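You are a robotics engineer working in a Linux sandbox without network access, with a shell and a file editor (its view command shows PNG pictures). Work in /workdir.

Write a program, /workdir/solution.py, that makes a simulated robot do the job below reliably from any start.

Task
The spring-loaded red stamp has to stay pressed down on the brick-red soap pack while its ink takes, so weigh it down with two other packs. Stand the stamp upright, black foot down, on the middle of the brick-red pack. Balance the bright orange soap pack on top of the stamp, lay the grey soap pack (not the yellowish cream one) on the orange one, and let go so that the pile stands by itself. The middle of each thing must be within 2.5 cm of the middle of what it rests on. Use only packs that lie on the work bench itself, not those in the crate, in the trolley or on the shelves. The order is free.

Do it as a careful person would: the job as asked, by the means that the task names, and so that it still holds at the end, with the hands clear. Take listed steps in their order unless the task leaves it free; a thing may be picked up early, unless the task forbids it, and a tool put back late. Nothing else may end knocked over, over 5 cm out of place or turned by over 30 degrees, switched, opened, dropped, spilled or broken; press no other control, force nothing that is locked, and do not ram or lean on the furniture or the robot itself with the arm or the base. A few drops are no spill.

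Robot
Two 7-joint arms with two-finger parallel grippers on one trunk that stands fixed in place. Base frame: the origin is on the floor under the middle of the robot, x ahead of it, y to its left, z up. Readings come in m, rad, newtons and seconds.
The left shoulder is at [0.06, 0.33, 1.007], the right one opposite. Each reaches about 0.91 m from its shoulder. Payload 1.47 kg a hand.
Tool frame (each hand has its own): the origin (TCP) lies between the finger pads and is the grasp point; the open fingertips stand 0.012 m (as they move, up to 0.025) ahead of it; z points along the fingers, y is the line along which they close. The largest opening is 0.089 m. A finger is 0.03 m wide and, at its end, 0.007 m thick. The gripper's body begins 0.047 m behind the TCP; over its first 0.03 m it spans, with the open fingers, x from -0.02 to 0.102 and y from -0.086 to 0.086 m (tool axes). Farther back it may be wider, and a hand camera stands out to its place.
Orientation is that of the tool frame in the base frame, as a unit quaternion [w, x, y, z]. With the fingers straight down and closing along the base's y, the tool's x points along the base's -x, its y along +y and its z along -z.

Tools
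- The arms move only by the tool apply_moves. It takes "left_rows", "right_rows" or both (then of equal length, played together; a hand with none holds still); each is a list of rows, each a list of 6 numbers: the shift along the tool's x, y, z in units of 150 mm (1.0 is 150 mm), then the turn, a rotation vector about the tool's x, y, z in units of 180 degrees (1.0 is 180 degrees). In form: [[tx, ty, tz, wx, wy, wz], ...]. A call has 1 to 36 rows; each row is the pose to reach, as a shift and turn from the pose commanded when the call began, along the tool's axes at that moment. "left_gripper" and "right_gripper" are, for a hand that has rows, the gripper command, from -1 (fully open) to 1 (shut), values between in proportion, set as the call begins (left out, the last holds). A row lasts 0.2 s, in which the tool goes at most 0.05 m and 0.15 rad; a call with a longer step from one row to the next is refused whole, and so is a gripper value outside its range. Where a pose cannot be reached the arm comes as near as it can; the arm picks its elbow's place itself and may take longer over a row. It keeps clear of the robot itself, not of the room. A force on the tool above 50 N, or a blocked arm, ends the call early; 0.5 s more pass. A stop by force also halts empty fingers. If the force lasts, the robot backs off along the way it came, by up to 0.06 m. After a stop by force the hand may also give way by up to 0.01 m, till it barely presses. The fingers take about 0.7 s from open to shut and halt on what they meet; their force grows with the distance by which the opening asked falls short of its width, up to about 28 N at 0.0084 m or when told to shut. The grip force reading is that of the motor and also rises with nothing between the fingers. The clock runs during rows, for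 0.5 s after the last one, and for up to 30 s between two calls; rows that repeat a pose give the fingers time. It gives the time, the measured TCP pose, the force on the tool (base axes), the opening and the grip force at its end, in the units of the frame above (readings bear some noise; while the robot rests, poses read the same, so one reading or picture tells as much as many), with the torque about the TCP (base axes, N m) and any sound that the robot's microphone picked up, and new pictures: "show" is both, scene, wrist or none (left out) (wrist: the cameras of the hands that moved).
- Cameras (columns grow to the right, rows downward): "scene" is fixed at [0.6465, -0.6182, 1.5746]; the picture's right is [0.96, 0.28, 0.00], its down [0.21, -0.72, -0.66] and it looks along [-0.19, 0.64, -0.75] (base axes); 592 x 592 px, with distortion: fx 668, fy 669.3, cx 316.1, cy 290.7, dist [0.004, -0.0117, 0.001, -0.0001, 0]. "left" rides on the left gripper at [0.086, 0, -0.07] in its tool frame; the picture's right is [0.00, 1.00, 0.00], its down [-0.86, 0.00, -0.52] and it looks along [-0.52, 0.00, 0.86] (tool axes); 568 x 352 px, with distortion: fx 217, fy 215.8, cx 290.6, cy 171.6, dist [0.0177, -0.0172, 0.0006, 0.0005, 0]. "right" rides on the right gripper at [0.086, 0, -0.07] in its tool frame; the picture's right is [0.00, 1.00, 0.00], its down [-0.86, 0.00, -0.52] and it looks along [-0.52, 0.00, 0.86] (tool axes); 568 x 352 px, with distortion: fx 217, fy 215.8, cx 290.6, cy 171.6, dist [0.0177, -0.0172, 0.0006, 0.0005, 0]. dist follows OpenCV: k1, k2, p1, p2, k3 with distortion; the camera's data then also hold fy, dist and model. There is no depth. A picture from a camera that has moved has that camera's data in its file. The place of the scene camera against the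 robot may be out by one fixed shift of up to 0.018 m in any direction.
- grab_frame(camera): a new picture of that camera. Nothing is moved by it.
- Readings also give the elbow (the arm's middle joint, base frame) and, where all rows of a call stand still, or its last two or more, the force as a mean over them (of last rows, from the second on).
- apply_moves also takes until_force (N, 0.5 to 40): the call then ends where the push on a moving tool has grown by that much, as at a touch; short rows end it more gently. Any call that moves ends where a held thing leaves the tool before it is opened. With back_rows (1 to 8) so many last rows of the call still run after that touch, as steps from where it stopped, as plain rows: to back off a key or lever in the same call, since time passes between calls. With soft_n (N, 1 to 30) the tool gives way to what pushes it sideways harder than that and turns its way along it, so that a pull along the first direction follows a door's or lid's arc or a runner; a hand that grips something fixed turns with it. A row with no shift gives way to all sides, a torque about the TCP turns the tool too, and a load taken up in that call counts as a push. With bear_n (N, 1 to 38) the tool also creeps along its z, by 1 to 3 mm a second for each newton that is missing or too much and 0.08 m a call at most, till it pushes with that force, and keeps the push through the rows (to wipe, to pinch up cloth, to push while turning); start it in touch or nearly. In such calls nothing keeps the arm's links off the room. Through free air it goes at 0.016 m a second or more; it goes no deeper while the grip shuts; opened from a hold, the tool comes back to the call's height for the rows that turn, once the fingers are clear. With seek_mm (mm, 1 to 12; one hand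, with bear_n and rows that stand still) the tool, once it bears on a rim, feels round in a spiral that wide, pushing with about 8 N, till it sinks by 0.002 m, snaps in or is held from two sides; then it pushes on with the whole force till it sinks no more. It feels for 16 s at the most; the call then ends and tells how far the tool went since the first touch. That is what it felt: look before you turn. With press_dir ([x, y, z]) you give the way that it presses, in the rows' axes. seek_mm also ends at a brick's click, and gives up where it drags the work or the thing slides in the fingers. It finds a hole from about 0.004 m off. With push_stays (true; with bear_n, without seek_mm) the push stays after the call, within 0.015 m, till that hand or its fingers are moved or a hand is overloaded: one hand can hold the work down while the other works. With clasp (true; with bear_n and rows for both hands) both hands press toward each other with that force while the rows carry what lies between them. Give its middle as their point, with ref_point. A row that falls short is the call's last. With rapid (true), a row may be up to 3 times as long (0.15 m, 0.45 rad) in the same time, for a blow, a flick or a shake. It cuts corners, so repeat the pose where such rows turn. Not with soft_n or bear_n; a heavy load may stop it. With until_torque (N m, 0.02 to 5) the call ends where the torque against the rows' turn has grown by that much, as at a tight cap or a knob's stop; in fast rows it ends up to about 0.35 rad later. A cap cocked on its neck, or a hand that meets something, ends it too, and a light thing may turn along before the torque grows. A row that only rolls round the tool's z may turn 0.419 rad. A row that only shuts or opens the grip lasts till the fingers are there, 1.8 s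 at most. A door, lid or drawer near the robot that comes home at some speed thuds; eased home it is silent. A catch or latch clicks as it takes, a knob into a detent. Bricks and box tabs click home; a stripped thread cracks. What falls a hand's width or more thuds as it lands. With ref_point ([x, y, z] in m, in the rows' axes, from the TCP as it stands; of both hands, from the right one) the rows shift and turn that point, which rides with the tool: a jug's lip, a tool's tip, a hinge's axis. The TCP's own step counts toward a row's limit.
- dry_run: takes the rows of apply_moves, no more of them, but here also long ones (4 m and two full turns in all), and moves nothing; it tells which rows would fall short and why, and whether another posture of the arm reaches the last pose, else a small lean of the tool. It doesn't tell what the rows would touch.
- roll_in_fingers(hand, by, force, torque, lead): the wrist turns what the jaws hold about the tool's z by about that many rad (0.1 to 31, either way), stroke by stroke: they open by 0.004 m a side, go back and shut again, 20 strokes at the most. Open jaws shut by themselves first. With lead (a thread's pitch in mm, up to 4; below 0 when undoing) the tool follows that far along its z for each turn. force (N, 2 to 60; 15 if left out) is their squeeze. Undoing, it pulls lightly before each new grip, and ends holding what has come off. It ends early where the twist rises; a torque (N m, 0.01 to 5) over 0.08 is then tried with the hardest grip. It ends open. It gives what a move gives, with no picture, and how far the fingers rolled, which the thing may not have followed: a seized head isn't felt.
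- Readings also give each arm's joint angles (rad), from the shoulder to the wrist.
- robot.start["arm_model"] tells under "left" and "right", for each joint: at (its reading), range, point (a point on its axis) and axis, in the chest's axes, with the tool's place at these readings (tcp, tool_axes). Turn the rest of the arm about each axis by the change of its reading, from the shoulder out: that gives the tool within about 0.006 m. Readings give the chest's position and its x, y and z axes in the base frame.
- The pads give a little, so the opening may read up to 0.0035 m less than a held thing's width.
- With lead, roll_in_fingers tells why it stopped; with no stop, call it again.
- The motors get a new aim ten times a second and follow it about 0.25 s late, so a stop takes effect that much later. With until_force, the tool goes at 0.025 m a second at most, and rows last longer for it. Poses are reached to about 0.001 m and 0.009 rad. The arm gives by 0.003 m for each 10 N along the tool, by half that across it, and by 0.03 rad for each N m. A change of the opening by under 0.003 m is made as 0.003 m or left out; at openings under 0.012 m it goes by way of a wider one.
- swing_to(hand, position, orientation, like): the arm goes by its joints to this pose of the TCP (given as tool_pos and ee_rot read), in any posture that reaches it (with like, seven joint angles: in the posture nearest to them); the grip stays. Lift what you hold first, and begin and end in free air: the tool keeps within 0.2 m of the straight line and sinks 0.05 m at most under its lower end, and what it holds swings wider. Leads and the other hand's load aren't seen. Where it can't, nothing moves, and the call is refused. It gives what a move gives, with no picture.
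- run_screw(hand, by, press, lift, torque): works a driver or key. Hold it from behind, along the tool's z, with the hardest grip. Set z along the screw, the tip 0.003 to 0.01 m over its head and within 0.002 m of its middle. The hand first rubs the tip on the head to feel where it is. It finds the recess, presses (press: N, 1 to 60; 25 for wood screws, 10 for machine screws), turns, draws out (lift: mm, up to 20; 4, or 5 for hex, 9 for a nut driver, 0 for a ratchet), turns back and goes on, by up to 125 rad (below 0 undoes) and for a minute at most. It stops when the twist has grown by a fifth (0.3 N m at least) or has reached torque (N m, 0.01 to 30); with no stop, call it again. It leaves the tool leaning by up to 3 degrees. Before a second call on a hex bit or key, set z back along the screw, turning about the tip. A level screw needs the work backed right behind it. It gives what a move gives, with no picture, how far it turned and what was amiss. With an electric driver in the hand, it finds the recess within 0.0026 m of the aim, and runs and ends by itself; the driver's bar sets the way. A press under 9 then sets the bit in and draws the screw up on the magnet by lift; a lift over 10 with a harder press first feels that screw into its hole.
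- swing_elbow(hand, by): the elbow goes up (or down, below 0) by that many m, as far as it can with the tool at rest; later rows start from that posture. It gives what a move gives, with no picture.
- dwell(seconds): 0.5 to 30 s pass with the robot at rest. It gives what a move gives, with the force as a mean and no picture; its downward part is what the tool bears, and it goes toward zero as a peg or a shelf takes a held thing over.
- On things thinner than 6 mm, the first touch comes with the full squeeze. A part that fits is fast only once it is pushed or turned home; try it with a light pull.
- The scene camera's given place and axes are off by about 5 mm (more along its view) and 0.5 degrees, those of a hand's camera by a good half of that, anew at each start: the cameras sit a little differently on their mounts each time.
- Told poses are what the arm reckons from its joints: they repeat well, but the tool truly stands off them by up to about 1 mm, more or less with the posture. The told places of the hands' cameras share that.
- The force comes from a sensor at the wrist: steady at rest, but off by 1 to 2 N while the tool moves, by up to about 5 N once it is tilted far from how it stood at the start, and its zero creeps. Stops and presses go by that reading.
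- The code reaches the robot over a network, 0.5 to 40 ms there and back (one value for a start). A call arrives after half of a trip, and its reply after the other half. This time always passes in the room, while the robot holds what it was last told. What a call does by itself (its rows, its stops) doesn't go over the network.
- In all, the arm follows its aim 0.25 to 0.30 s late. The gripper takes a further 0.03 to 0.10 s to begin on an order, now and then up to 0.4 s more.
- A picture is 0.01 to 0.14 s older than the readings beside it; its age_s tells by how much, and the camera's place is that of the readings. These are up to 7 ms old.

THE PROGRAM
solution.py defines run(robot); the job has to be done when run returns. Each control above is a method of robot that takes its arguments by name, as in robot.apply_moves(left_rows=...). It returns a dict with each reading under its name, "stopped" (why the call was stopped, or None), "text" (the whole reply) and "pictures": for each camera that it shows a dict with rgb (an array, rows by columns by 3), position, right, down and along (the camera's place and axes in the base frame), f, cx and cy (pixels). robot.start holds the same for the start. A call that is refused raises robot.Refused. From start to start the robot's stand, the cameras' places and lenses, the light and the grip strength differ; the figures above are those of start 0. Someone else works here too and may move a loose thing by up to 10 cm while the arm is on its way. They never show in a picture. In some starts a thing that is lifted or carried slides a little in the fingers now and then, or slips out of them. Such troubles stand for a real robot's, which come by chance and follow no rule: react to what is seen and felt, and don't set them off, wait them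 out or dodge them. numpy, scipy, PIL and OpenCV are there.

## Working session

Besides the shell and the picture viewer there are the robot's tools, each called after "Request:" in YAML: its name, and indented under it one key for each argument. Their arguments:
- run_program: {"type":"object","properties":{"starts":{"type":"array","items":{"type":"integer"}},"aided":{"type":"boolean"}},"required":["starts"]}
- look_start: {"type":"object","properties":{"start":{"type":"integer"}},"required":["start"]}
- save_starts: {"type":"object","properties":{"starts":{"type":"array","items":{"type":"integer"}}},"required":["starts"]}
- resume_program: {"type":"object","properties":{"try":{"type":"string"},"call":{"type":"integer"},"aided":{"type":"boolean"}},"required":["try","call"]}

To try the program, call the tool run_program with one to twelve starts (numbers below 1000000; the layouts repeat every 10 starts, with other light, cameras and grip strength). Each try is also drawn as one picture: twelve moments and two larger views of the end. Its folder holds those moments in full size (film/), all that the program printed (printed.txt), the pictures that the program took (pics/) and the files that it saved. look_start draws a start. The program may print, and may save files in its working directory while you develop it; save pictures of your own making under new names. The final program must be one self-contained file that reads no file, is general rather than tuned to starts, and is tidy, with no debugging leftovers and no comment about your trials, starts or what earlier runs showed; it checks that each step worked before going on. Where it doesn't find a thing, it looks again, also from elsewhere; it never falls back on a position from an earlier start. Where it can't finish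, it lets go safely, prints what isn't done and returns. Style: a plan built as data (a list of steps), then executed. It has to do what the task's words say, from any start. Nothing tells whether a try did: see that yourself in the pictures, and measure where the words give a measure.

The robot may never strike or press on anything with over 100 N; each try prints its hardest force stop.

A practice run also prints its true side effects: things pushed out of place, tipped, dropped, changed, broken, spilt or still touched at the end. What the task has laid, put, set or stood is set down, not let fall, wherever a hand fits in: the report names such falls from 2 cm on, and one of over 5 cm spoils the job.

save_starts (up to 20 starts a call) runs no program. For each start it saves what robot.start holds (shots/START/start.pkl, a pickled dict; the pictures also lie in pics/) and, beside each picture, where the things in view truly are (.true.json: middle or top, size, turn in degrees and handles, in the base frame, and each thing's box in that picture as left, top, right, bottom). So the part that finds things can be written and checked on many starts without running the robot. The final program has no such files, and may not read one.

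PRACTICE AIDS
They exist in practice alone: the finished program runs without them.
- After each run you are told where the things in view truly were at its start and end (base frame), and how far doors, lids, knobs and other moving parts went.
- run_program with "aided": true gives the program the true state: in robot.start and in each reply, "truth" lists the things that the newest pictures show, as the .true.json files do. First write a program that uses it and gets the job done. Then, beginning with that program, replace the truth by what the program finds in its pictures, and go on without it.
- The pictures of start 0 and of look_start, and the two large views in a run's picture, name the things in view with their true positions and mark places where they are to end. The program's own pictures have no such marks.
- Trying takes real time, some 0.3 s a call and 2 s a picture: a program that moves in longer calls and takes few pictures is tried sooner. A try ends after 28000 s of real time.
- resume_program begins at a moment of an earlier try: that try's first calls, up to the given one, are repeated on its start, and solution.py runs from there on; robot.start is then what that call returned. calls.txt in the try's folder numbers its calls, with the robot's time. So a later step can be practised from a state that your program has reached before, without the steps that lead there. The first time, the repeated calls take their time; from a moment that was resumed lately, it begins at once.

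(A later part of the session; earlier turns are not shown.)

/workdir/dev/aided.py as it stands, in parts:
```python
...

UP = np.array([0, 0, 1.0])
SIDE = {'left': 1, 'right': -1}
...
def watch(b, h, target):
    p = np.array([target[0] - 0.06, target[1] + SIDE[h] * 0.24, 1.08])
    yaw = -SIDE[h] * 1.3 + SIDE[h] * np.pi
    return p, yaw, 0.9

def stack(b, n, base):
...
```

```bash
cd /workdir; ls runs/003_start0; cut -c1-170 runs/003_start0/printed.txt | head -48
```

```text
calls.txt
film
film.png
log.pkl
pics
printed.txt
solution.py
stamp hand right lean 0.35 yaws -1.57 -3.14 slack 0.057
   zero [ 0.1 -0.4  0.6]
   held stamp:grip stamp [-5.4 -0.1 16.7] tilt 0 yaw 90.0 F [0.4, 0.0, 0.7] M [-0.02, 0.01, 0.01] w 0.036 28.0 z 0.9116
   held stamp:lift stamp [-5.5 -0.3 16.8] tilt 0 yaw 90.0 F [0.1, -0.4, 0.0] M [0.04, 0.02, 0.01] w 0.036 27.8 z 0.9317
   held stamp:rise stamp [-5.1  0.2 17.6] tilt 0 yaw 90.0 F [0.3, -0.6, -0.3] M [0.07, 0.04, 0.02] w 0.036 27.9 z 0.9973
   held stamp:carry stamp [-5.3  0.5 16.6] tilt 1 yaw 0.0 F [0.0, -0.3, -0.7] M [0.06, -0.01, 0.01] w 0.036 27.9 z 0.9994
   held stamp:watch stamp [-5.3  0.4 16.5] tilt 0 yaw 0.0 F [0.2, -0.5, -0.4] M [0.07, 0.04, 0.02] w 0.036 28.2 z 0.9993
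   held stamp:down stamp [-4.9  0.2 17.3] tilt 0 yaw 0.0 F [0.2, -0.3, -0.1] M [0.04, 0.05, 0.01] w 0.036 28.3 z 0.9789
   held stamp:down stamp [-4.7 -0.1 17.2] tilt 0 yaw 0.0 F [0.0, -0.6, 0.5] M [0.07, 0.05, 0.02] w 0.036 28.2 z 0.9678
   stopped stamp:down stopped in row 6 (right hand): the force on the tool changed by as much as was asked; the commanded pose now lies on the row's line, as far along as
   held stamp:down stamp [-4.7 -0.1 17.2] tilt 0 yaw 0.0 F [-0.1, -0.6, 0.2] M [0.08, 0.03, 0.03] w 0.036 28.0 z 0.9678
   held stamp:down stamp [-5.  -0.1 17.1] tilt 0 yaw 0.0 F [0.3, -0.4, 1.7] M [0.08, 0.07, 0.01] w 0.036 27.8 z 0.9678
   held stamp:down stamp [-4.9 -0.1 17.2] tilt 0 yaw 0.0 F [0.9, -0.4, 2.8] M [0.1, 0.07, 0.01] w 0.036 27.4 z 0.9678
   held stamp:open stamp [-3.7 -0.3 16.4] tilt 0 yaw 0.0 F [0.2, -0.4, 0.3] M [0.06, 0.04, 0.01] w 0.0888 0.1 z 0.9667
placed stamp {'name': 'self-inking stamp', 'centre': [0.622, -0.099, 0.95], 'size': [0.064, 0.036, 0.064], 'yaw': 0.0, 'tilt': 0, 'foot_top_z': [0.918, 0.982]}
orange hand right lean 0.35 yaws -3.14 -3.14 slack 0.112
   zero [ 0.4 -0.5  0. ]
   held orange:grip orange [-2.8  0.3  7.5] tilt 0 yaw 90.0 F [0.0, -1.2, 3.0] M [0.34, 0.38, 0.07] w 0.076 28.3 z 0.886
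   held orange:lift orange [-2.6 -0.1  7.6] tilt 0 yaw 90.0 F [0.3, -0.4, -4.9] M [0.06, 0.05, 0.01] w 0.076 27.8 z 0.906
   held orange:rise orange [-2.3 -0.3  7.9] tilt 0 yaw 90.0 F [0.3, -0.3, -4.7] M [0.04, 0.05, 0.0] w 0.076 28.3 z 1.0482
   held orange:carry orange [-2.6  0.3  7.2] tilt 1 yaw 90.0 F [0.5, -0.8, -4.5] M [0.09, 0.09, 0.02] w 0.076 27.7 z 1.0477
   held orange:watch orange [-2.4 -0.3  8.1] tilt 1 yaw 90.0 F [0.2, -0.5, -4.5] M [0.08, 0.06, 0.02] w 0.076 27.6 z 1.0474
   held orange:down orange [-2.2 -0.2  7.9] tilt 1 yaw 90.0 F [0.3, -0.7, -4.7] M [0.1, 0.05, 0.03] w 0.076 27.7 z 1.0272
   held orange:down orange [-2.8  0.2  7.5] tilt 0 yaw 90.0 F [-0.1, -0.1, -3.1] M [0.09, 0.04, 0.02] w 0.076 27.9 z 1.018
   stopped orange:down stopped in row 5 (right hand): the force on the tool changed by as much as was asked; the commanded pose now lies on the row's line, as far along a
   held orange:down orange [-2.2 -0.3  7.7] tilt 0 yaw 90.0 F [0.1, -0.3, -3.4] M [0.07, -0.01, 0.01] w 0.076 27.8 z 1.018
   held orange:down orange [-2.3 -0.   6.8] tilt 0 yaw 90.0 F [-0.3, -0.4, -2.1] M [0.04, 0.04, 0.01] w 0.076 27.2 z 1.0172
   held orange:down orange [-2.5 -0.1  7.3] tilt 0 yaw 90.0 F [-0.2, -0.4, -2.2] M [0.09, -0.03, 0.02] w 0.076 28.0 z 1.0167
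   held orange:down orange [-2.4 -0.2  8. ] tilt 0 yaw 90.0 F [-0.4, -0.4, -1.6] M [0.09, -0.05, 0.01] w 0.076 28.2 z 1.0153
   held orange:down orange [-2.2 -0.2  7.6] tilt 0 yaw 90.0 F [-0.3, -0.6, -1.4] M [0.12, -0.03, 0.02] w 0.076 28.3 z 1.0149
   held orange:down orange [-2.3  0.7  7.6] tilt 0 yaw 90.0 F [0.1, -0.5, -0.7] M [0.14, -0.05, 0.02] w 0.076 27.6 z 1.0129
   held orange:down orange [-2.5  0.6  7.7] tilt 0 yaw 90.0 F [0.2, -0.5, -0.7] M [0.17, -0.01, 0.03] w 0.076 28.1 z 1.0131
   held orange:down orange [-2.3  0.5  7.8] tilt 0 yaw 90.0 F [-0.3, -0.4, -0.3] M [0.13, -0.01, 0.02] w 0.076 28.2 z 1.0121
   held orange:down orange [-2.4  0.4  7.7] tilt 0 yaw 90.0 F [0.0, -0.3, -0.3] M [0.13, -0.02, 0.01] w 0.076 28.3 z 1.0121
   held orange:down orange [-2.3  0.6  7.7] tilt 0 yaw 90.0 F [-0.2, -0.4, -0.1] M [0.11, -0.03, 0.01] w 0.076 28.2 z 1.011
   held orange:down orange [-2.4  0.6  7.6] tilt 0 yaw 90.0 F [0.1, -0.4, -0.3] M [0.12, -0.03, 0.02] w 0.076 28.5 z 1.011
   held orange:down orange [-2.4  0.6  7.6] tilt 0 yaw 90.0 F [0.1, -0.3, -0.2] M [0.1, -0.03, 0.01] w 0.076 27.8 z 1.011
   held orange:down orange [-2.4  0.6  7.6] tilt 0 yaw 90.0 F [0.4, -0.4, -0.2] M [0.12, 0.0, 0.01] w 0.076 28.0 z 1.011
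   held orange:open orange [-2.6  0.6  8.3] tilt 0 yaw 90.0 F [0.3, -0.5, 0.5] M [0.07, 0.08, 0.02] w 0.0888 0.0 z 1.0107
placed orange {'name': 'sticky herbal soap pack', 'centre': [0.623, -0.099, 1.002], 'size': [0.076, 0.145, 0.056], 'yaw': 90.0, 'tilt': 0, 'foot_top_z': [0.974, 1.03]}
grey hand left lean 0.52 yaws 3.14 3.14 slack 0.025
   zero [-0.5  0.   0. ]
   held grey:grip grey [-4.1 -0.7  7.2] tilt 0 yaw 90.0 F [-2.1, 0.2, 1.3] M [0.03, 0.11, 0.05] w 0.072 27.7 z 0.8873
   held grey:lift grey [-3.9 -0.6  6.6] tilt 0 yaw 90.0 F [-0.2, 0.1, -4.7] M [0.0, -0.05, 0.01] w 0.072 27.7 z 0.9067
   held grey:rise grey [-3.9 -0.3  6.3] tilt 0 yaw 90.0 F [-0.4, -0.1, -4.6] M [0.03, -0.07, 0.03] w 0.072 27.9 z 1.0994
   held grey:carry grey [-3.6 -0.4  7. ] tilt 0 yaw 90.0 F [0.5, 0.5, -4.3] M [-0.05, 0.04, -0.02] w 0.072 28.0 z 1.0989
   held grey:watch grey [-3.9  0.   6.4] tilt 0 yaw 90.0 F [-0.5, -0.2, -4.6] M [0.04, -0.07, 0.02] w 0.072 27.5 z 1.0985
   held grey:down grey [-3.6  0.2  6.5] tilt 0 yaw 90.0 F [-0.4, -0.2, -4.7] M [0.03, -0.06, 0.03] w 0.072 27.5 z 1.0784
```

View /workdir/runs/003_start0/film.png

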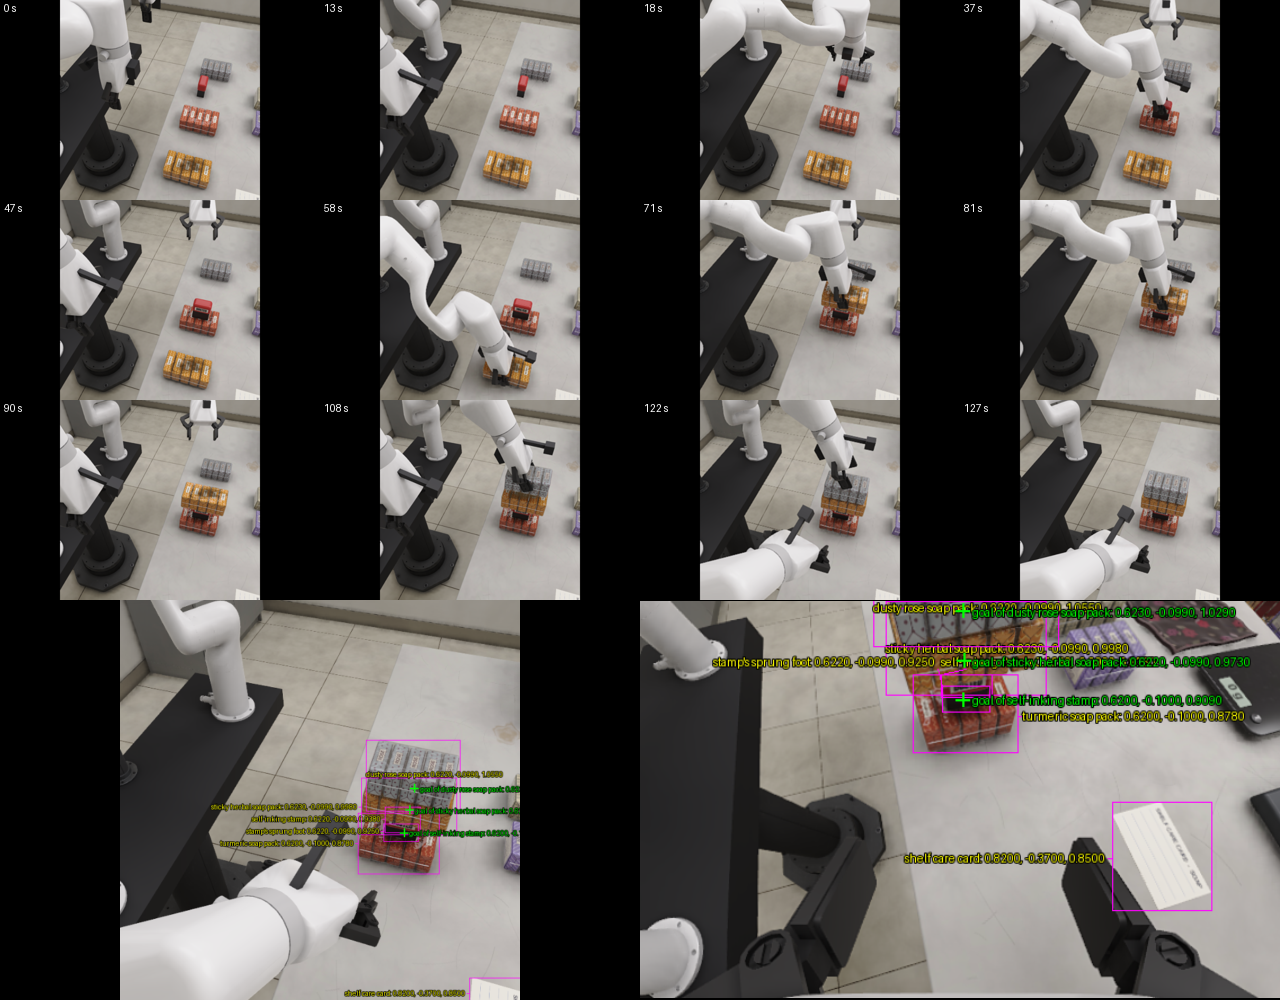

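```bash
cd /workdir; python3 - <<'EOF'
s=open('dev/aided.py').read()
s=s.replace("UP = np.array","import builtins\n_f=open('trace.txt','w')\ndef print(*a):\n    builtins.print(*a,file=_f,flush=True)\nUP = np.array",1)
s=s.replace("1.08])\n    yaw = -SIDE[h] * 1.3 + SIDE[h] * np.pi\n    return p, yaw, 0.9","target[2] + 0.1])\n    yaw = -SIDE[h] * 1.3 + SIDE[h] * np.pi\n    return p, yaw, 1.25")
open('dev/aided.py','w').write(s)
EOF
cp dev/aided.py solution.py
```

```text
(no output)
```

Request:
run_program:
  starts: [1,2,3,4,5,6,7,8,9,10]
  aided: true

```text
start 1: the program ran to its end; ended at 114 s after 80 calls; force stops 0; side effects: stamp tipped; picture: runs/004_start1/film.png
truly, at the start (base frame, m): self-inking stamp middle [0.55, 0.17, 0.894], turned 90.0 degrees; turmeric soap pack middle [0.57, 0.0, 0.878], turned 90.0 degrees; sticky herbal soap pack middle [0.57, -0.2, 0.878], turned 90.0 degrees; dusty rose soap pack middle [0.59, 0.3, 0.879], turned 90.0 degrees; stamp's sprung foot middle [0.55, 0.17, 0.869], slid to -0.0 (shut 0.0, open 0.012)
truly, at the end (base frame, m): self-inking stamp middle [0.551, 0.098, 0.868], turned 161.0 degrees; turmeric soap pack middle [0.57, 0.001, 0.878], turned 90.0 degrees; sticky herbal soap pack middle [0.556, 0.004, 0.934], turned 90.0 degrees; dusty rose soap pack middle [0.59, 0.3, 0.879], turned 90.0 degrees; stamp's sprung foot middle [0.543, 0.074, 0.868], slid to -0.0 (shut 0.0, open 0.012); dusty aqua soap pack middle [0.82, 0.05, 0.878], turned 90.0 degrees; dusty lemon soap pack middle [0.84, 0.18, 0.878], turned 90.0 degrees; shelf care card middle [0.77, -0.27, 0.85], turned -90.0 degrees
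truly, parts that move: stamp's sprung foot slides from 0 (shut) to 12 (open) mm: -0 at the start, -0 to -0 on the way, -0 at the end

start 2: the program ran to its end; ended at 131 s after 83 calls; force stops 0; side effects: none; picture: runs/004_start2/film.png
truly, at the start (base frame, m): self-inking stamp middle [0.55, 0.12, 0.894], turned 90.0 degrees; turmeric soap pack middle [0.57, -0.05, 0.878], turned 90.0 degrees; sticky herbal soap pack middle [0.57, -0.25, 0.878], turned 90.0 degrees; dusty rose soap pack middle [0.59, 0.25, 0.879], turned 90.0 degrees; stamp's sprung foot middle [0.55, 0.12, 0.869], slid to -0.0 (shut 0.0, open 0.012)
truly, at the end (base frame, m): self-inking stamp middle [0.57, -0.05, 0.938], turned 179.0 degrees; turmeric soap pack middle [0.57, -0.05, 0.878], turned 90.0 degrees; sticky herbal soap pack middle [0.571, -0.052, 0.998], turned 90.0 degrees; dusty rose soap pack middle [0.571, -0.051, 1.055], turned 90.0 degrees; stamp's sprung foot middle [0.57, -0.05, 0.925], slid to 0.012 (shut 0.0, open 0.012); shelf care card middle [0.77, -0.32, 0.85], turned -90.0 degrees
truly, parts that move: stamp's sprung foot slides from 0 (shut) to 12 (open) mm: -0 at the start, -0 to 12 on the way, 12 at the end; scan key slides from 0 (shut) to 2 (open) mm: -0 at the start, -0 to -0 on the way, -0 at the end

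start 3: the program crashed; ended at 38 s after 24 calls; force stops 0; side effects: none; picture: runs/004_start3/film.png
truly, at the start (base frame, m): self-inking stamp middle [0.6, 0.07, 0.894], turned 90.0 degrees; turmeric soap pack middle [0.62, -0.1, 0.878], turned 90.0 degrees; sticky herbal soap pack middle [0.62, -0.3, 0.878], turned 90.0 degrees; dusty rose soap pack middle [0.64, 0.2, 0.879], turned 90.0 degrees; stamp's sprung foot middle [0.6, 0.07, 0.869], slid to -0.0 (shut 0.0, open 0.012)
truly, at the end (base frame, m): self-inking stamp middle [0.604, 0.027, 0.894], turned 68.0 degrees; turmeric soap pack middle [0.62, -0.1, 0.878], turned 90.0 degrees; sticky herbal soap pack middle [0.62, -0.3, 0.878], turned 90.0 degrees; dusty rose soap pack middle [0.64, 0.2, 0.879], turned 90.0 degrees; stamp's sprung foot middle [0.604, 0.027, 0.869], slid to -0.0 (shut 0.0, open 0.012); dusty aqua soap pack middle [0.87, -0.05, 0.878], turned 90.0 degrees; dusty lemon soap pack middle [0.89, 0.08, 0.878], turned 90.0 degrees
truly, parts that move: stamp's sprung foot slides from 0 (shut) to 12 (open) mm: -0 at the start, -0 to -0 on the way, -0 at the end
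Traceback (most recent call last):
  File "solution.py", line 192, in run
    if not stack(b, n, base): break
           ~~~~~^^^^^^^^^^^^
  File "solution.py", line 120, in stack
    b.go(h, [(np.r_[b.pose(h)[0][:2], 1.14], *b.ang[h]), (np.r_[top[:2], 1.10], y0, lean), (top + UP * 0.11, y0, lean)], **{h + '_gripper': -1}, show='both')
    ~~~~^^^^^^^^^^^^^^^^^^^^^^^^^^^^^^^^^^^^^^^^^^^^^^^^^^^^^^^^^^^^^^^^^^^^^^^^^^^^^^^^^^^^^^^^^^^^^^^^^^^^^^^^^^^^^^^^^^^^^^^^^^^^^^^^^^^^^^^^^^^^^^^^^^^^^
  File "solution.py", line 65, in go
    r = s.note(s.r.apply_moves(**{h + '_rows': s.rows(h, part)}, **({} if path else kw)))
               ~~~~~~~~~~~~~~~^^^^^^^^^^^^^^^^^^^^^^^^^^^^^^^^^^^^^^^^^^^^^^^^^^^^^^^^^^
Refused: row 1 steps farther than a row can; nothing moved

start 4: the program ran to its end; ended at 143 s after 92 calls; force stops 0; side effects: none; picture: runs/004_start4/film.png
truly, at the start (base frame, m): self-inking stamp middle [0.55, 0.17, 0.894], turned 90.0 degrees; turmeric soap pack middle [0.57, 0.0, 0.878], turned 90.0 degrees; sticky herbal soap pack middle [0.57, -0.2, 0.878], turned 90.0 degrees; dusty rose soap pack middle [0.59, 0.3, 0.879], turned 90.0 degrees; stamp's sprung foot middle [0.55, 0.17, 0.869], slid to -0.0 (shut 0.0, open 0.012)
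truly, at the end (base frame, m): self-inking stamp middle [0.57, 0.0, 0.938], turned 180.0 degrees; turmeric soap pack middle [0.57, 0.0, 0.878], turned 90.0 degrees; sticky herbal soap pack middle [0.57, 0.0, 0.998], turned 90.0 degrees; dusty rose soap pack middle [0.569, -0.001, 1.055], turned 90.0 degrees; stamp's sprung foot middle [0.57, 0.0, 0.925], slid to 0.012 (shut 0.0, open 0.012); shelf care card middle [0.77, -0.27, 0.85], turned -90.0 degrees
truly, parts that move: stamp's sprung foot slides from 0 (shut) to 12 (open) mm: -0 at the start, -0 to 12 on the way, 12 at the end

start 5: the program crashed; ended at 4 s after 2 calls; force stops 0; side effects: none; picture: runs/004_start5/film.png
truly, at the start (base frame, m): self-inking stamp middle [0.55, 0.12, 0.894], turned 90.0 degrees; turmeric soap pack middle [0.57, -0.05, 0.878], turned 90.0 degrees; sticky herbal soap pack middle [0.57, -0.25, 0.878], turned 90.0 degrees; dusty rose soap pack middle [0.59, 0.25, 0.879], turned 90.0 degrees; stamp's sprung foot middle [0.55, 0.12, 0.869], slid to -0.0 (shut 0.0, open 0.012)
truly, at the end (base frame, m): self-inking stamp middle [0.55, 0.12, 0.894], turned 90.0 degrees; turmeric soap pack middle [0.57, -0.05, 0.878], turned 90.0 degrees; sticky herbal soap pack middle [0.57, -0.25, 0.878], turned 90.0 degrees; dusty rose soap pack middle [0.59, 0.25, 0.879], turned 90.0 degrees; stamp's sprung foot middle [0.55, 0.12, 0.869], slid to -0.0 (shut 0.0, open 0.012)
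truly, parts that move: stamp's sprung foot slides from 0 (shut) to 12 (open) mm: -0 at the start, -0 to -0 on the way, -0 at the end
Traceback (most recent call last):
  File "solution.py", line 189, in run
    b.go(h, [(PARK[h], SIDE[h] * np.pi, 0.3)], show='wrist')
    ~~~~^^^^^^^^^^^^^^^^^^^^^^^^^^^^^^^^^^^^^^^^^^^^^^^^^^^^
  File "solution.py", line 65, in go
    r = s.note(s.r.apply_moves(**{h + '_rows': s.rows(h, part)}, **({} if path else kw)))
               ~~~~~~~~~~~~~~~^^^^^^^^^^^^^^^^^^^^^^^^^^^^^^^^^^^^^^^^^^^^^^^^^^^^^^^^^^
Refused: row 1 steps farther than a row can; nothing moved

start 6: the program ran to its end; ended at 127 s after 81 calls; force stops 0; side effects: none; picture: runs/004_start6/film.png
truly, at the start (base frame, m): self-inking stamp middle [0.6, 0.07, 0.894], turned 90.0 degrees; turmeric soap pack middle [0.62, -0.1, 0.878], turned 90.0 degrees; sticky herbal soap pack middle [0.62, -0.3, 0.878], turned 90.0 degrees; dusty rose soap pack middle [0.64, 0.2, 0.879], turned 90.0 degrees; stamp's sprung foot middle [0.6, 0.07, 0.869], slid to -0.0 (shut 0.0, open 0.012)
truly, at the end (base frame, m): self-inking stamp middle [0.621, -0.099, 0.938], turned 0.0 degrees; turmeric soap pack middle [0.62, -0.1, 0.878], turned 90.0 degrees; sticky herbal soap pack middle [0.621, -0.099, 0.998], turned 90.0 degrees; dusty rose soap pack middle [0.621, -0.099, 1.055], turned 90.0 degrees; stamp's sprung foot middle [0.621, -0.099, 0.925], slid to 0.012 (shut 0.0, open 0.012); shelf care card middle [0.82, -0.37, 0.85], turned -90.0 degrees
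truly, parts that move: stamp's sprung foot slides from 0 (shut) to 12 (open) mm: -0 at the start, -0 to 12 on the way, 12 at the end

start 7: the program ran to its end; ended at 130 s after 81 calls; force stops 0; side effects: none; picture: runs/004_start7/film.png
truly, at the start (base frame, m): self-inking stamp middle [0.55, 0.17, 0.894], turned 90.0 degrees; turmeric soap pack middle [0.57, 0.0, 0.878], turned 90.0 degrees; sticky herbal soap pack middle [0.57, -0.2, 0.878], turned 90.0 degrees; dusty rose soap pack middle [0.59, 0.3, 0.879], turned 90.0 degrees; stamp's sprung foot middle [0.55, 0.17, 0.869], slid to -0.0 (shut 0.0, open 0.012)
truly, at the end (base frame, m): self-inking stamp middle [0.57, 0.001, 0.938], turned -180.0 degrees; turmeric soap pack middle [0.57, 0.0, 0.878], turned 90.0 degrees; sticky herbal soap pack middle [0.571, 0.001, 0.998], turned 90.0 degrees; dusty rose soap pack middle [0.571, 0.0, 1.055], turned 90.0 degrees; stamp's sprung foot middle [0.57, 0.001, 0.925], slid to 0.012 (shut 0.0, open 0.012); shelf care card middle [0.77, -0.27, 0.85], turned -90.0 degrees
truly, parts that move: stamp's sprung foot slides from 0 (shut) to 12 (open) mm: -0 at the start, -0 to 12 on the way, 12 at the end

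start 8: the program crashed; ended at 36 s after 24 calls; force stops 0; side effects: none; picture: runs/004_start8/film.png
truly, at the start (base frame, m): self-inking stamp middle [0.55, 0.12, 0.894], turned 90.0 degrees; turmeric soap pack middle [0.57, -0.05, 0.878], turned 90.0 degrees; sticky herbal soap pack middle [0.57, -0.25, 0.878], turned 90.0 degrees; dusty rose soap pack middle [0.59, 0.25, 0.879], turned 90.0 degrees; stamp's sprung foot middle [0.55, 0.12, 0.869], slid to -0.0 (shut 0.0, open 0.012)
truly, at the end (base frame, m): self-inking stamp middle [0.558, 0.043, 0.894], turned 131.0 degrees; turmeric soap pack middle [0.57, -0.05, 0.878], turned 90.0 degrees; sticky herbal soap pack middle [0.57, -0.25, 0.878], turned 90.0 degrees; dusty rose soap pack middle [0.59, 0.25, 0.879], turned 90.0 degrees; stamp's sprung foot middle [0.558, 0.043, 0.869], slid to -0.0 (shut 0.0, open 0.012); dusty aqua soap pack middle [0.82, 0.0, 0.878], turned 90.0 degrees; dusty lemon soap pack middle [0.84, 0.13, 0.878], turned 90.0 degrees
truly, parts that move: stamp's sprung foot slides from 0 (shut) to 12 (open) mm: -0 at the start, -0 to -0 on the way, -0 at the end
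Traceback (most recent call last):
  File "solution.py", line 192, in run
    if not stack(b, n, base): break
           ~~~~~^^^^^^^^^^^^
  File "solution.py", line 120, in stack
    b.go(h, [(np.r_[b.pose(h)[0][:2], 1.14], *b.ang[h]), (np.r_[top[:2], 1.10], y0, lean), (top + UP * 0.11, y0, lean)], **{h + '_gripper': -1}, show='both')
    ~~~~^^^^^^^^^^^^^^^^^^^^^^^^^^^^^^^^^^^^^^^^^^^^^^^^^^^^^^^^^^^^^^^^^^^^^^^^^^^^^^^^^^^^^^^^^^^^^^^^^^^^^^^^^^^^^^^^^^^^^^^^^^^^^^^^^^^^^^^^^^^^^^^^^^^^^
  File "solution.py", line 65, in go
    r = s.note(s.r.apply_moves(**{h + '_rows': s.rows(h, part)}, **({} if path else kw)))
               ~~~~~~~~~~~~~~~^^^^^^^^^^^^^^^^^^^^^^^^^^^^^^^^^^^^^^^^^^^^^^^^^^^^^^^^^^
Refused: row 1 steps farther than a row can; nothing moved

start 9: the program ran to its end; ended at 136 s after 87 calls; force stops 0; side effects: none; picture: runs/004_start9/film.png
truly, at the start (base frame, m): self-inking stamp middle [0.6, 0.07, 0.894], turned 90.0 degrees; turmeric soap pack middle [0.62, -0.1, 0.878], turned 90.0 degrees; sticky herbal soap pack middle [0.62, -0.3, 0.878], turned 90.0 degrees; dusty rose soap pack middle [0.64, 0.2, 0.879], turned 90.0 degrees; stamp's sprung foot middle [0.6, 0.07, 0.869], slid to -0.0 (shut 0.0, open 0.012)
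truly, at the end (base frame, m): self-inking stamp middle [0.62, -0.099, 0.938], turned 0.0 degrees; turmeric soap pack middle [0.62, -0.1, 0.878], turned 90.0 degrees; sticky herbal soap pack middle [0.618, -0.099, 0.998], turned 89.0 degrees; dusty rose soap pack middle [0.62, -0.099, 1.055], turned 90.0 degrees; stamp's sprung foot middle [0.62, -0.099, 0.925], slid to 0.012 (shut 0.0, open 0.012); shelf care card middle [0.82, -0.37, 0.85], turned -90.0 degrees
truly, parts that move: stamp's sprung foot slides from 0 (shut) to 12 (open) mm: -0 at the start, -0 to 12 on the way, 12 at the end

start 10: the program ran to its end; ended at 184 s after 126 calls; force stops 0; side effects: none; picture: runs/004_start10/film.png
truly, at the start (base frame, m): self-inking stamp middle [0.6, 0.07, 0.894], turned 90.0 degrees; turmeric soap pack middle [0.62, -0.1, 0.878], turned 90.0 degrees; sticky herbal soap pack middle [0.62, -0.3, 0.878], turned 90.0 degrees; dusty rose soap pack middle [0.64, 0.2, 0.879], turned 90.0 degrees; stamp's sprung foot middle [0.6, 0.07, 0.869], slid to -0.0 (shut 0.0, open 0.012)
truly, at the end (base frame, m): self-inking stamp middle [0.62, -0.101, 0.938], turned 1.0 degrees; turmeric soap pack middle [0.62, -0.1, 0.878], turned 90.0 degrees; sticky herbal soap pack middle [0.621, -0.101, 0.998], turned 91.0 degrees; dusty rose soap pack middle [0.621, -0.101, 1.055], turned 91.0 degrees; stamp's sprung foot middle [0.62, -0.101, 0.925], slid to 0.012 (shut 0.0, open 0.012); shelf care card middle [0.82, -0.37, 0.85], turned -90.0 degrees
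truly, parts that move: stamp's sprung foot slides from 0 (shut) to 12 (open) mm: -0 at the start, -0 to 12 on the way, 12 at the end
```

```bash
cd /workdir; for d in runs/*/; do [ -f $d/trace.txt ] && { echo == $d; grep -E "MOVED|LOST|lies|SOUND|dry|no way|hand (left|right)" $d/trace.txt | grep -v "grey:down\|orange:down" | cut -c1-200; }; done
```

```text
== runs/004_start1/
stamp hand left lean 0.35 yaws 1.57 3.14 slack 0.132
   stopped stamp:down stopped in row 5 (left hand): the force on the tool changed by as much as was asked; the commanded pose now lies on the row's line, as far along as the tool got
orange hand right lean 0.35 yaws -3.14 -3.14 slack 0.105
LOST orange 0.0541
   lies {'name': 'sticky herbal soap pack', 'centre': [0.57, -0.197, 0.878], 'size': [0.076, 0.145, 0.056], 'yaw': 91.0, 'tilt': 0, 'foot_top_z': [0.85, 0.906]}
orange hand right lean 0.35 yaws -3.12 -3.14 slack 0.105
  MOVED orange [0.57, -0.197, 0.878] -> [0.578, -0.176, 0.878] 91.0 0 at orange:mid t 70.0
orange hand right lean 0.35 yaws -3.12 -3.14 slack 0.105
  MOVED orange [0.578, -0.176, 0.878] -> [0.598, -0.127, 0.878] 92.0 0 at orange:park t 70.8
orange hand right lean 0.35 yaws -3.11 -3.14 slack 0.105
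LOST orange 0.0
   lies {'name': 'sticky herbal soap pack', 'centre': [0.598, -0.088, 0.878], 'size': [0.076, 0.145, 0.056], 'yaw': 95.0, 'tilt': 0, 'foot_top_z': [0.85, 0.906]}
   dry left hand would fall short: row 2, 3, 4 (row 2: the arm would meet the other arm; short by 0.122 m and 0.017 rad; no clear posture reaches the last pose from he
orange hand right lean 0.35 yaws -3.05 -3.14 slack 0.105
  MOVED stamp [0.57, -0.001, 0.95] -> [0.57, 0.006, 0.95] -180.0 0 at orange:near t 99.5
  MOVED stamp [0.57, 0.006, 0.95] -> [0.57, 0.015, 0.95] 177.0 0 at orange:at t 101.1
   stopped orange:at stopped in row 3 (right hand): the force on the tool changed by as much as was asked; the commanded pose now lies on the row's line, as far along as the tool got
  MOVED stamp [0.57, 0.015, 0.95] -> [0.551, 0.098, 0.868] 161.0 90 at orange:carry t 108.5
LOST orange 0.0
   lies {'name': 'sticky herbal soap pack', 'centre': [0.556, 0.004, 0.934], 'size': [0.076, 0.145, 0.056], 'yaw': 90.0, 'tilt': 0, 'foot_top_z': [0.906, 0.962]}
== runs/004_start10/
stamp hand right lean 0.35 yaws -1.57 -3.14 slack 0.057
   stopped stamp:down stopped in row 6 (right hand): the force on the tool changed by as much as was asked; the commanded pose now lies on the row's line, as far along as the tool got
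orange hand right lean 0.35 yaws -3.14 -3.12 slack 0.115
LOST orange 0.0
   lies {'name': 'sticky herbal soap pack', 'centre': [0.623, -0.3, 0.878], 'size': [0.076, 0.145, 0.056], 'yaw': 90.0, 'tilt': 0, 'foot_top_z': [0.85, 0.906]}
orange hand right lean 0.35 yaws -3.14 -3.12 slack 0.115
LOST orange 0.0
   lies {'name': 'sticky herbal soap pack', 'centre': [0.627, -0.296, 0.878], 'size': [0.076, 0.145, 0.056], 'yaw': 90.0, 'tilt': 0, 'foot_top_z': [0.85, 0.906]}
orange hand right lean 0.35 yaws -3.14 -3.12 slack 0.115
LOST orange 0.0
   lies {'name': 'sticky herbal soap pack', 'centre': [0.633, -0.293, 0.878], 'size': [0.076, 0.145, 0.056], 'yaw': 95.0, 'tilt': 0, 'foot_top_z': [0.85, 0.906]}
orange hand right lean 0.35 yaws -3.05 -3.12 slack 0.115
grey hand left lean 0.52 yaws 3.14 3.16 slack 0.023
== runs/004_start2/
stamp hand left lean 0.35 yaws 1.57 3.14 slack 0.102
   stopped stamp:down stopped in row 5 (left hand): the force on the tool changed by as much as was asked; the commanded pose now lies on the row's line, as far along as the tool got
orange hand right lean 0.35 yaws -3.14 -3.14 slack 0.13
grey hand left lean 0.35 yaws 3.14 3.14 slack 0.049
== runs/004_start3/
stamp hand right lean 0.35 yaws -1.57 -3.14 slack 0.057
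LOST stamp 0.0
   lies {'name': 'self-inking stamp', 'centre': [0.604, 0.027, 0.894], 'size': [0.064, 0.036, 0.064], 'yaw': 68.0, 'tilt': 0, 'foot_top_z': [0.862, 0.926]}
stamp hand right lean 0.35 yaws -1.95 -3.14 slack 0.097
== runs/004_start4/
stamp hand left lean 0.35 yaws 1.57 3.14 slack 0.132
   stopped stamp:down stopped in row 6 (left hand): the force on the tool changed by as much as was asked; the commanded pose now lies on the row's line, as far along as the tool got
orange hand right lean 0.35 yaws -3.14 -3.14 slack 0.105
LOST orange 0.0
   lies {'name': 'sticky herbal soap pack', 'centre': [0.57, -0.192, 0.878], 'size': [0.076, 0.145, 0.056], 'yaw': 91.0, 'tilt': 0, 'foot_top_z': [0.85, 0.906]}
orange hand right lean 0.35 yaws -3.12 -3.14 slack 0.105
grey hand left lean 0.35 yaws 3.14 3.14 slack 0.076
== runs/004_start5/
== runs/004_start6/
stamp hand right lean 0.35 yaws -1.57 -3.14 slack 0.057
   stopped stamp:down stopped in row 6 (right hand): the force on the tool changed by as much as was asked; the commanded pose now lies on the row's line, as far along as the tool got
orange hand right lean 0.35 yaws -3.14 -3.14 slack 0.113
grey hand left lean 0.52 yaws 3.14 3.14 slack 0.026
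== runs/004_start7/
stamp hand left lean 0.35 yaws 1.57 3.14 slack 0.132
   stopped stamp:down stopped in row 6 (left hand): the force on the tool changed by as much as was asked; the commanded pose now lies on the row's line, as far along as the tool got
orange hand right lean 0.35 yaws -3.14 -3.14 slack 0.105
grey hand left lean 0.35 yaws 3.14 3.14 slack 0.077
== runs/004_start8/
stamp hand left lean 0.35 yaws 1.57 3.14 slack 0.102
LOST stamp 0.0
   lies {'name': 'self-inking stamp', 'centre': [0.558, 0.043, 0.894], 'size': [0.064, 0.036, 0.064], 'yaw': 131.0, 'tilt': 0, 'foot_top_z': [0.862, 0.926]}
stamp hand left lean 0.35 yaws 2.29 3.14 slack 0.102
== runs/004_start9/
stamp hand right lean 0.35 yaws -1.57 -3.14 slack 0.057
   stopped stamp:down stopped in row 6 (right hand): the force on the tool changed by as much as was asked; the commanded pose now lies on the row's line, as far along as the tool got
orange hand right lean 0.35 yaws -3.14 -3.14 slack 0.115
grey hand left lean 0.52 yaws 3.14 3.14 slack 0.027
  MOVED grey [0.64, 0.2, 0.879] -> [0.704, 0.211, 0.879] 91.0 0 at grey:near t 97.9
grey hand left lean 0.52 yaws 3.16 3.14 slack 0.027
  MOVED grey [0.704, 0.211, 0.879] -> [0.713, 0.213, 0.879] 91.0 0 at grey:park t 98.7
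grey hand left lean 0.52 yaws 3.16 3.14 slack 0.027
```

```bash
cd /workdir; grep -v ":down" runs/004_start10/trace.txt | sed -n 10,50p | cut -c1-165; echo; sed -n 1,12p runs/004_start3/trace.txt | cut -c1-165; echo; sed -n 1,12p runs/004_start8/trace.txt | cut -c1-165; echo;  grep -v ":down" runs/004_start1/trace.txt | sed -n 10,24p | cut -c1-165
```

```text
   held stamp:open stamp [-5.2  1.3 16.8] tilt 0 yaw 1.0 F [0.0, -0.3, -0.2] M [0.05, -0.02, 0.01] w 0.0888 0.0 z 0.9676
placed stamp {'name': 'self-inking stamp', 'centre': [0.62, -0.101, 0.95], 'size': [0.064, 0.036, 0.064], 'yaw': 1.0, 'tilt': 0, 'foot_top_z': [0.918, 0.982]}
orange hand right lean 0.35 yaws -3.14 -3.12 slack 0.115
   zero [-0.1 -0.3  0.1]
   held orange:grip orange [-2.6  0.9  8. ] tilt 0 yaw 90.0 F [-1.9, 0.1, 3.5] M [0.04, 0.19, 0.06] w 0.0759 28.0 z 0.8864
   held orange:lift orange [-2.5 -0.4  7.6] tilt 0 yaw 90.0 F [0.0, -0.1, -5.4] M [0.01, -0.02, 0.0] w 0.0759 27.8 z 0.906
   held orange:rise orange [-49.3   0.2 143.5] tilt 0 yaw 90.0 F [0.3, 0.4, -0.1] M [0.06, 0.01, 0.01] w 0.0 8.3 z 1.0297
   stopped orange:rise stopped in row 5 (right hand): the held thing left the tool; the commanded pose is now the measured one
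LOST orange 0.0
   held orange:lost orange [-49.    0.3 143.5] tilt 0 yaw 90.0 F [-0.1, -0.2, -0.1] M [0.02, -0.04, 0.0] w 0.0 18.9 z 1.0296
   held orange:lost orange [-49.    0.3 143.5] tilt 0 yaw 90.0 F [-0.1, -0.2, -0.1] M [0.02, -0.04, 0.0] w 0.0 18.9 z 1.0296
   held orange:lost orange [-49.    0.3 143.5] tilt 0 yaw 90.0 F [-0.1, -0.2, -0.1] M [0.02, -0.04, 0.0] w 0.0 18.9 z 1.0296
   lies {'name': 'sticky herbal soap pack', 'centre': [0.623, -0.3, 0.878], 'size': [0.076, 0.145, 0.056], 'yaw': 90.0, 'tilt': 0, 'foot_top_z': [0.85, 0.906]}
orange hand right lean 0.35 yaws -3.14 -3.12 slack 0.115
   zero [-0.1  0.  -0.1]
   held orange:grip orange [-2.6  0.1  7.4] tilt 0 yaw 90.0 F [0.3, 0.3, 0.1] M [0.0, -0.03, -0.01] w 0.0759 28.6 z 0.8858
   held orange:lift orange [-3.5 -0.   6.9] tilt 0 yaw 90.0 F [-0.3, 0.0, -5.3] M [0.01, -0.08, -0.01] w 0.0759 28.5 z 0.9057
   held orange:rise orange [-46.1  -4.  136.7] tilt 0 yaw 90.0 F [-0.2, 0.0, -0.1] M [0.01, -0.05, -0.01] w 0.0 21.7 z 1.0222
   stopped orange:rise stopped in row 5 (right hand): the held thing left the tool; the commanded pose is now the measured one
LOST orange 0.0
   held orange:lost orange [-45.9  -4.  136.8] tilt 0 yaw 90.0 F [-0.2, 0.0, -0.2] M [0.0, -0.05, -0.01] w 0.0 22.3 z 1.0222
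   held orange:lost orange [-45.9  -4.  136.8] tilt 0 yaw 90.0 F [-0.2, 0.0, -0.2] M [0.0, -0.05, -0.01] w 0.0 22.3 z 1.0222
   held orange:lost orange [-45.9  -4.  136.8] tilt 0 yaw 90.0 F [-0.2, 0.0, -0.2] M [0.0, -0.05, -0.01] w 0.0 22.3 z 1.0222
   lies {'name': 'sticky herbal soap pack', 'centre': [0.627, -0.296, 0.878], 'size': [0.076, 0.145, 0.056], 'yaw': 90.0, 'tilt': 0, 'foot_top_z': [0.85, 0.906]}
orange hand right lean 0.35 yaws -3.14 -3.12 slack 0.115
   zero [-0.1  0.1 -0.2]
   held orange:grip orange [-3.  -0.1  7.3] tilt 0 yaw 90.0 F [-0.4, -0.1, 0.2] M [-0.05, -0.33, -0.05] w 0.0759 28.2 z 0.8859
   held orange:lift orange [-2.7  0.   8. ] tilt 0 yaw 90.0 F [-0.1, 0.0, -5.0] M [0.0, -0.02, -0.01] w 0.0759 27.4 z 0.9054
   held orange:rise orange [-46.8  -3.  142.5] tilt 0 yaw 95.0 F [-0.5, 0.2, 0.0] M [-0.03, -0.08, -0.02] w 0.0 23.1 z 1.0279
   stopped orange:rise stopped in row 5 (right hand): the held thing left the tool; the commanded pose is now the measured one
LOST orange 0.0
   held orange:lost orange [-46.5  -2.9 142.6] tilt 0 yaw 95.0 F [-0.4, 0.2, -0.4] M [-0.04, -0.1, -0.02] w 0.0 22.8 z 1.0279
   held orange:lost orange [-46.5  -2.9 142.6] tilt 0 yaw 95.0 F [-0.4, 0.2, -0.4] M [-0.04, -0.1, -0.02] w 0.0 22.8 z 1.0279
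   held orange:lost orange [-46.5  -2.9 142.6] tilt 0 yaw 95.0 F [-0.4, 0.2, -0.4] M [-0.04, -0.1, -0.02] w 0.0 22.8 z 1.0279
   lies {'name': 'sticky herbal soap pack', 'centre': [0.633, -0.293, 0.878], 'size': [0.076, 0.145, 0.056], 'yaw': 95.0, 'tilt': 0, 'foot_top_z': [0.85, 0.906]}
orange hand right lean 0.35 yaws -3.05 -3.12 slack 0.115
   zero [-0.3  0.1  0. ]
   held orange:grip orange [-2.8  0.2  7.6] tilt 0 yaw 95.0 F [-1.1, 0.4, -0.5] M [0.04, -0.28, 0.02] w 0.0759 28.0 z 0.8861
   held orange:lift orange [-3.3 -0.2  7.6] tilt 0 yaw 95.0 F [-0.3, -0.1, -5.1] M [0.01, -0.06, -0.01] w 0.0759 27.8 z 0.9053
   held orange:rise orange [-2.5  0.5  7.4] tilt 0 yaw 95.0 F [0.1, 0.2, -5.1] M [-0.03, -0.03, -0.01] w 0.0759 27.5 z 1.0478
   held orange:carry orange [-4.2  0.2 10.6] tilt 0 yaw 91.0 F [-0.6, 0.2, -5.1] M [-0.01, -0.1, -0.01] w 0.0759 27.1 z 1.0494

stamp hand right lean 0.35 yaws -1.57 -3.14 slack 0.057
   zero [ 0.  -0.5 -0.1]
   held stamp:grip stamp [-6.2 -0.3 15.9] tilt 0 yaw 90.0 F [0.1, -0.1, 0.0] M [0.03, 0.01, 0.0] w 0.0359 26.3 z 0.9111
   held stamp:lift stamp [-5.9  0.1 15.8] tilt 0 yaw 90.0 F [-0.1, -0.3, -0.5] M [0.04, -0.01, -0.01] w 0.0359 26.8 z 0.9309
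   held stamp:rise stamp [-6.1 -0.2 16.3] tilt 0 yaw 90.0 F [-0.1, -0.1, -0.9] M [0.04, -0.02, -0.01] w 0.0359 26.7 z 0.9984
   held stamp:carry stamp [-18.4 -17.4 103.3] tilt 0 yaw 68.0 F [-0.2, -0.4, 0.1] M [0.05, -0.04, -0.01] w 0.0 20.6 z 0.9973
   stopped stamp:carry stopped in row 6 (right hand): the held thing left the tool; the commanded pose is now the measured one
LOST stamp 0.0
   held stamp:lost stamp [-18.6 -17.  103.3] tilt 0 yaw 68.0 F [-0.2, 0.2, -0.2] M [-0.01, -0.04, -0.02] w 0.0 20.7 z 0.9973
   held stamp:lost stamp [-18.6 -17.  103.3] tilt 0 yaw 68.0 F [-0.2, 0.2, -0.2] M [-0.01, -0.04, -0.02] w 0.0 20.7 z 0.9973
   held stamp:lost stamp [-18.6 -17.  103.3] tilt 0 yaw 68.0 F [-0.2, 0.2, -0.2] M [-0.01, -0.04, -0.02] w 0.0 20.7 z 0.9973
   lies {'name': 'self-inking stamp', 'centre': [0.604, 0.027, 0.894], 'size': [0.064, 0.036, 0.064], 'yaw': 68.0, 'tilt': 0, 'foot_top_z': [0.862, 0.926]}

stamp hand left lean 0.35 yaws 1.57 3.14 slack 0.102
   zero [ 0.  -0.3 -0.2]
   held stamp:grip stamp [-6.   0.1 17.2] tilt 0 yaw 90.0 F [0.1, -0.2, 0.0] M [0.02, 0.0, 0.0] w 0.036 27.7 z 0.9122
   held stamp:lift stamp [-6.6  0.6 17. ] tilt 0 yaw 90.0 F [0.0, 0.0, -0.7] M [-0.01, 0.0, 0.0] w 0.036 27.7 z 0.9322
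   held stamp:rise stamp [-5.9  0.5 17.4] tilt 0 yaw 90.0 F [-0.1, -0.1, -0.9] M [-0.01, -0.01, 0.01] w 0.036 28.0 z 0.9984
   held stamp:carry stamp [-51.6 -16.3  91. ] tilt 0 yaw 131.0 F [0.6, 0.3, 0.1] M [-0.02, 0.08, -0.03] w 0.0 22.5 z 0.9971
   stopped stamp:carry stopped in row 9 (left hand): the held thing left the tool; the commanded pose is now the measured one
LOST stamp 0.0
   held stamp:lost stamp [-51.7 -16.4  90.9] tilt 0 yaw 131.0 F [0.0, -0.3, 0.1] M [0.05, 0.01, 0.02] w 0.0 22.7 z 0.9971
   held stamp:lost stamp [-51.7 -16.4  90.9] tilt 0 yaw 131.0 F [0.0, -0.3, 0.1] M [0.05, 0.01, 0.02] w 0.0 22.7 z 0.9971
   held stamp:lost stamp [-51.7 -16.4  90.9] tilt 0 yaw 131.0 F [0.0, -0.3, 0.1] M [0.05, 0.01, 0.02] w 0.0 22.7 z 0.9971
   lies {'name': 'self-inking stamp', 'centre': [0.558, 0.043, 0.894], 'size': [0.064, 0.036, 0.064], 'yaw': 131.0, 'tilt': 0, 'foot_top_z': [0.862, 0.926]}

orange hand right lean 0.35 yaws -3.14 -3.14 slack 0.105
   zero [-0.3  0.9 -0.9]
   held orange:grip orange [-3.4  0.3  7.8] tilt 0 yaw 90.0 F [-0.6, 0.5, 0.3] M [-0.03, 0.22, 0.03] w 0.076 21.1 z 0.8865
   held orange:lift orange [-3.7 -0.4  8.2] tilt 0 yaw 90.0 F [0.0, 1.0, -6.2] M [-0.13, -0.06, -0.06] w 0.076 21.1 z 0.906
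   held orange:rise orange [-58.7  -2.  160.1] tilt 0 yaw 91.0 F [0.0, 0.9, -0.7] M [-0.11, -0.05, -0.05] w 0.0541 2.7 z 1.0485
   stopped orange:rise stopped in row 5 (right hand): the held thing left the tool; the commanded pose is now the measured one
LOST orange 0.0541
   held orange:lost orange [-58.3  -2.4 159.8] tilt 0 yaw 91.0 F [-0.2, 0.8, -0.9] M [-0.1, -0.08, -0.05] w 0.0 16.9 z 1.0481
   held orange:lost orange [-58.3  -2.4 159.8] tilt 0 yaw 91.0 F [-0.2, 0.8, -0.9] M [-0.1, -0.08, -0.05] w 0.0 16.9 z 1.0481
   held orange:lost orange [-58.3  -2.4 159.8] tilt 0 yaw 91.0 F [-0.2, 0.8, -0.9] M [-0.1, -0.08, -0.05] w 0.0 16.9 z 1.0481
   lies {'name': 'sticky herbal soap pack', 'centre': [0.57, -0.197, 0.878], 'size': [0.076, 0.145, 0.056], 'yaw': 91.0, 'tilt': 0, 'foot_top_z': [0.85, 0.906]}
orange hand right lean 0.35 yaws -3.12 -3.14 slack 0.105
  MOVED orange [0.57, -0.197, 0.878] -> [0.578, -0.176, 0.878] 91.0 0 at orange:mid t 70.0
orange hand right lean 0.35 yaws -3.12 -3.14 slack 0.105
  MOVED orange [0.578, -0.176, 0.878] -> [0.598, -0.127, 0.878] 92.0 0 at orange:park t 70.8
```

```bash
cd /workdir; cat > dev/showlog.py <<'EOF'
import sys, pickle, numpy as np
from PIL import Image, ImageDraw
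def sheet(items, out, cols=3, scale=1.0, cell=(568,352)):
    rows=(len(items)+cols-1)//cols
    W=Image.new('RGB',(cell[0]*cols,cell[1]*rows))
    for j,(name,rgb) in enumerate(items):
        im=Image.fromarray(rgb); 
        if im.height>cell[1]: im=im.resize((cell[1]*im.width//im.height,cell[1]),Image.LANCZOS)
        ImageDraw.Draw(im).text((3,3),name,fill=(255,255,0),stroke_width=1,stroke_fill=(0,0,0))
        W.paste(im,((j%cols)*cell[0],(j//cols)*cell[1]))
    if scale!=1: W=W.resize((int(W.width*scale),int(W.height*scale)),Image.LANCZOS)
    W.save(out)
if __name__=='__main__':
    log=pickle.load(open(sys.argv[1]+'/log.pkl','rb')); tags=sys.argv[2].split(',')
    items=[(f"{i} {e['tag']} {c}",p['rgb']) for i,e in enumerate(log) for c,p in e['pictures'].items() if e['tag'] in tags and c!='scene']
    sheet(items,'my/m.png',int(sys.argv[3]),float(sys.argv[4]))
EOF
python3 dev/showlog.py runs/004_start7 stamp:far,stamp:near,stamp:at,stamp:carry,stamp:watch,orange:near,orange:carry,orange:watch,grey:far,grey:near,grey:carry,grey:watch 3 0.9
```

```text
(no output)
```

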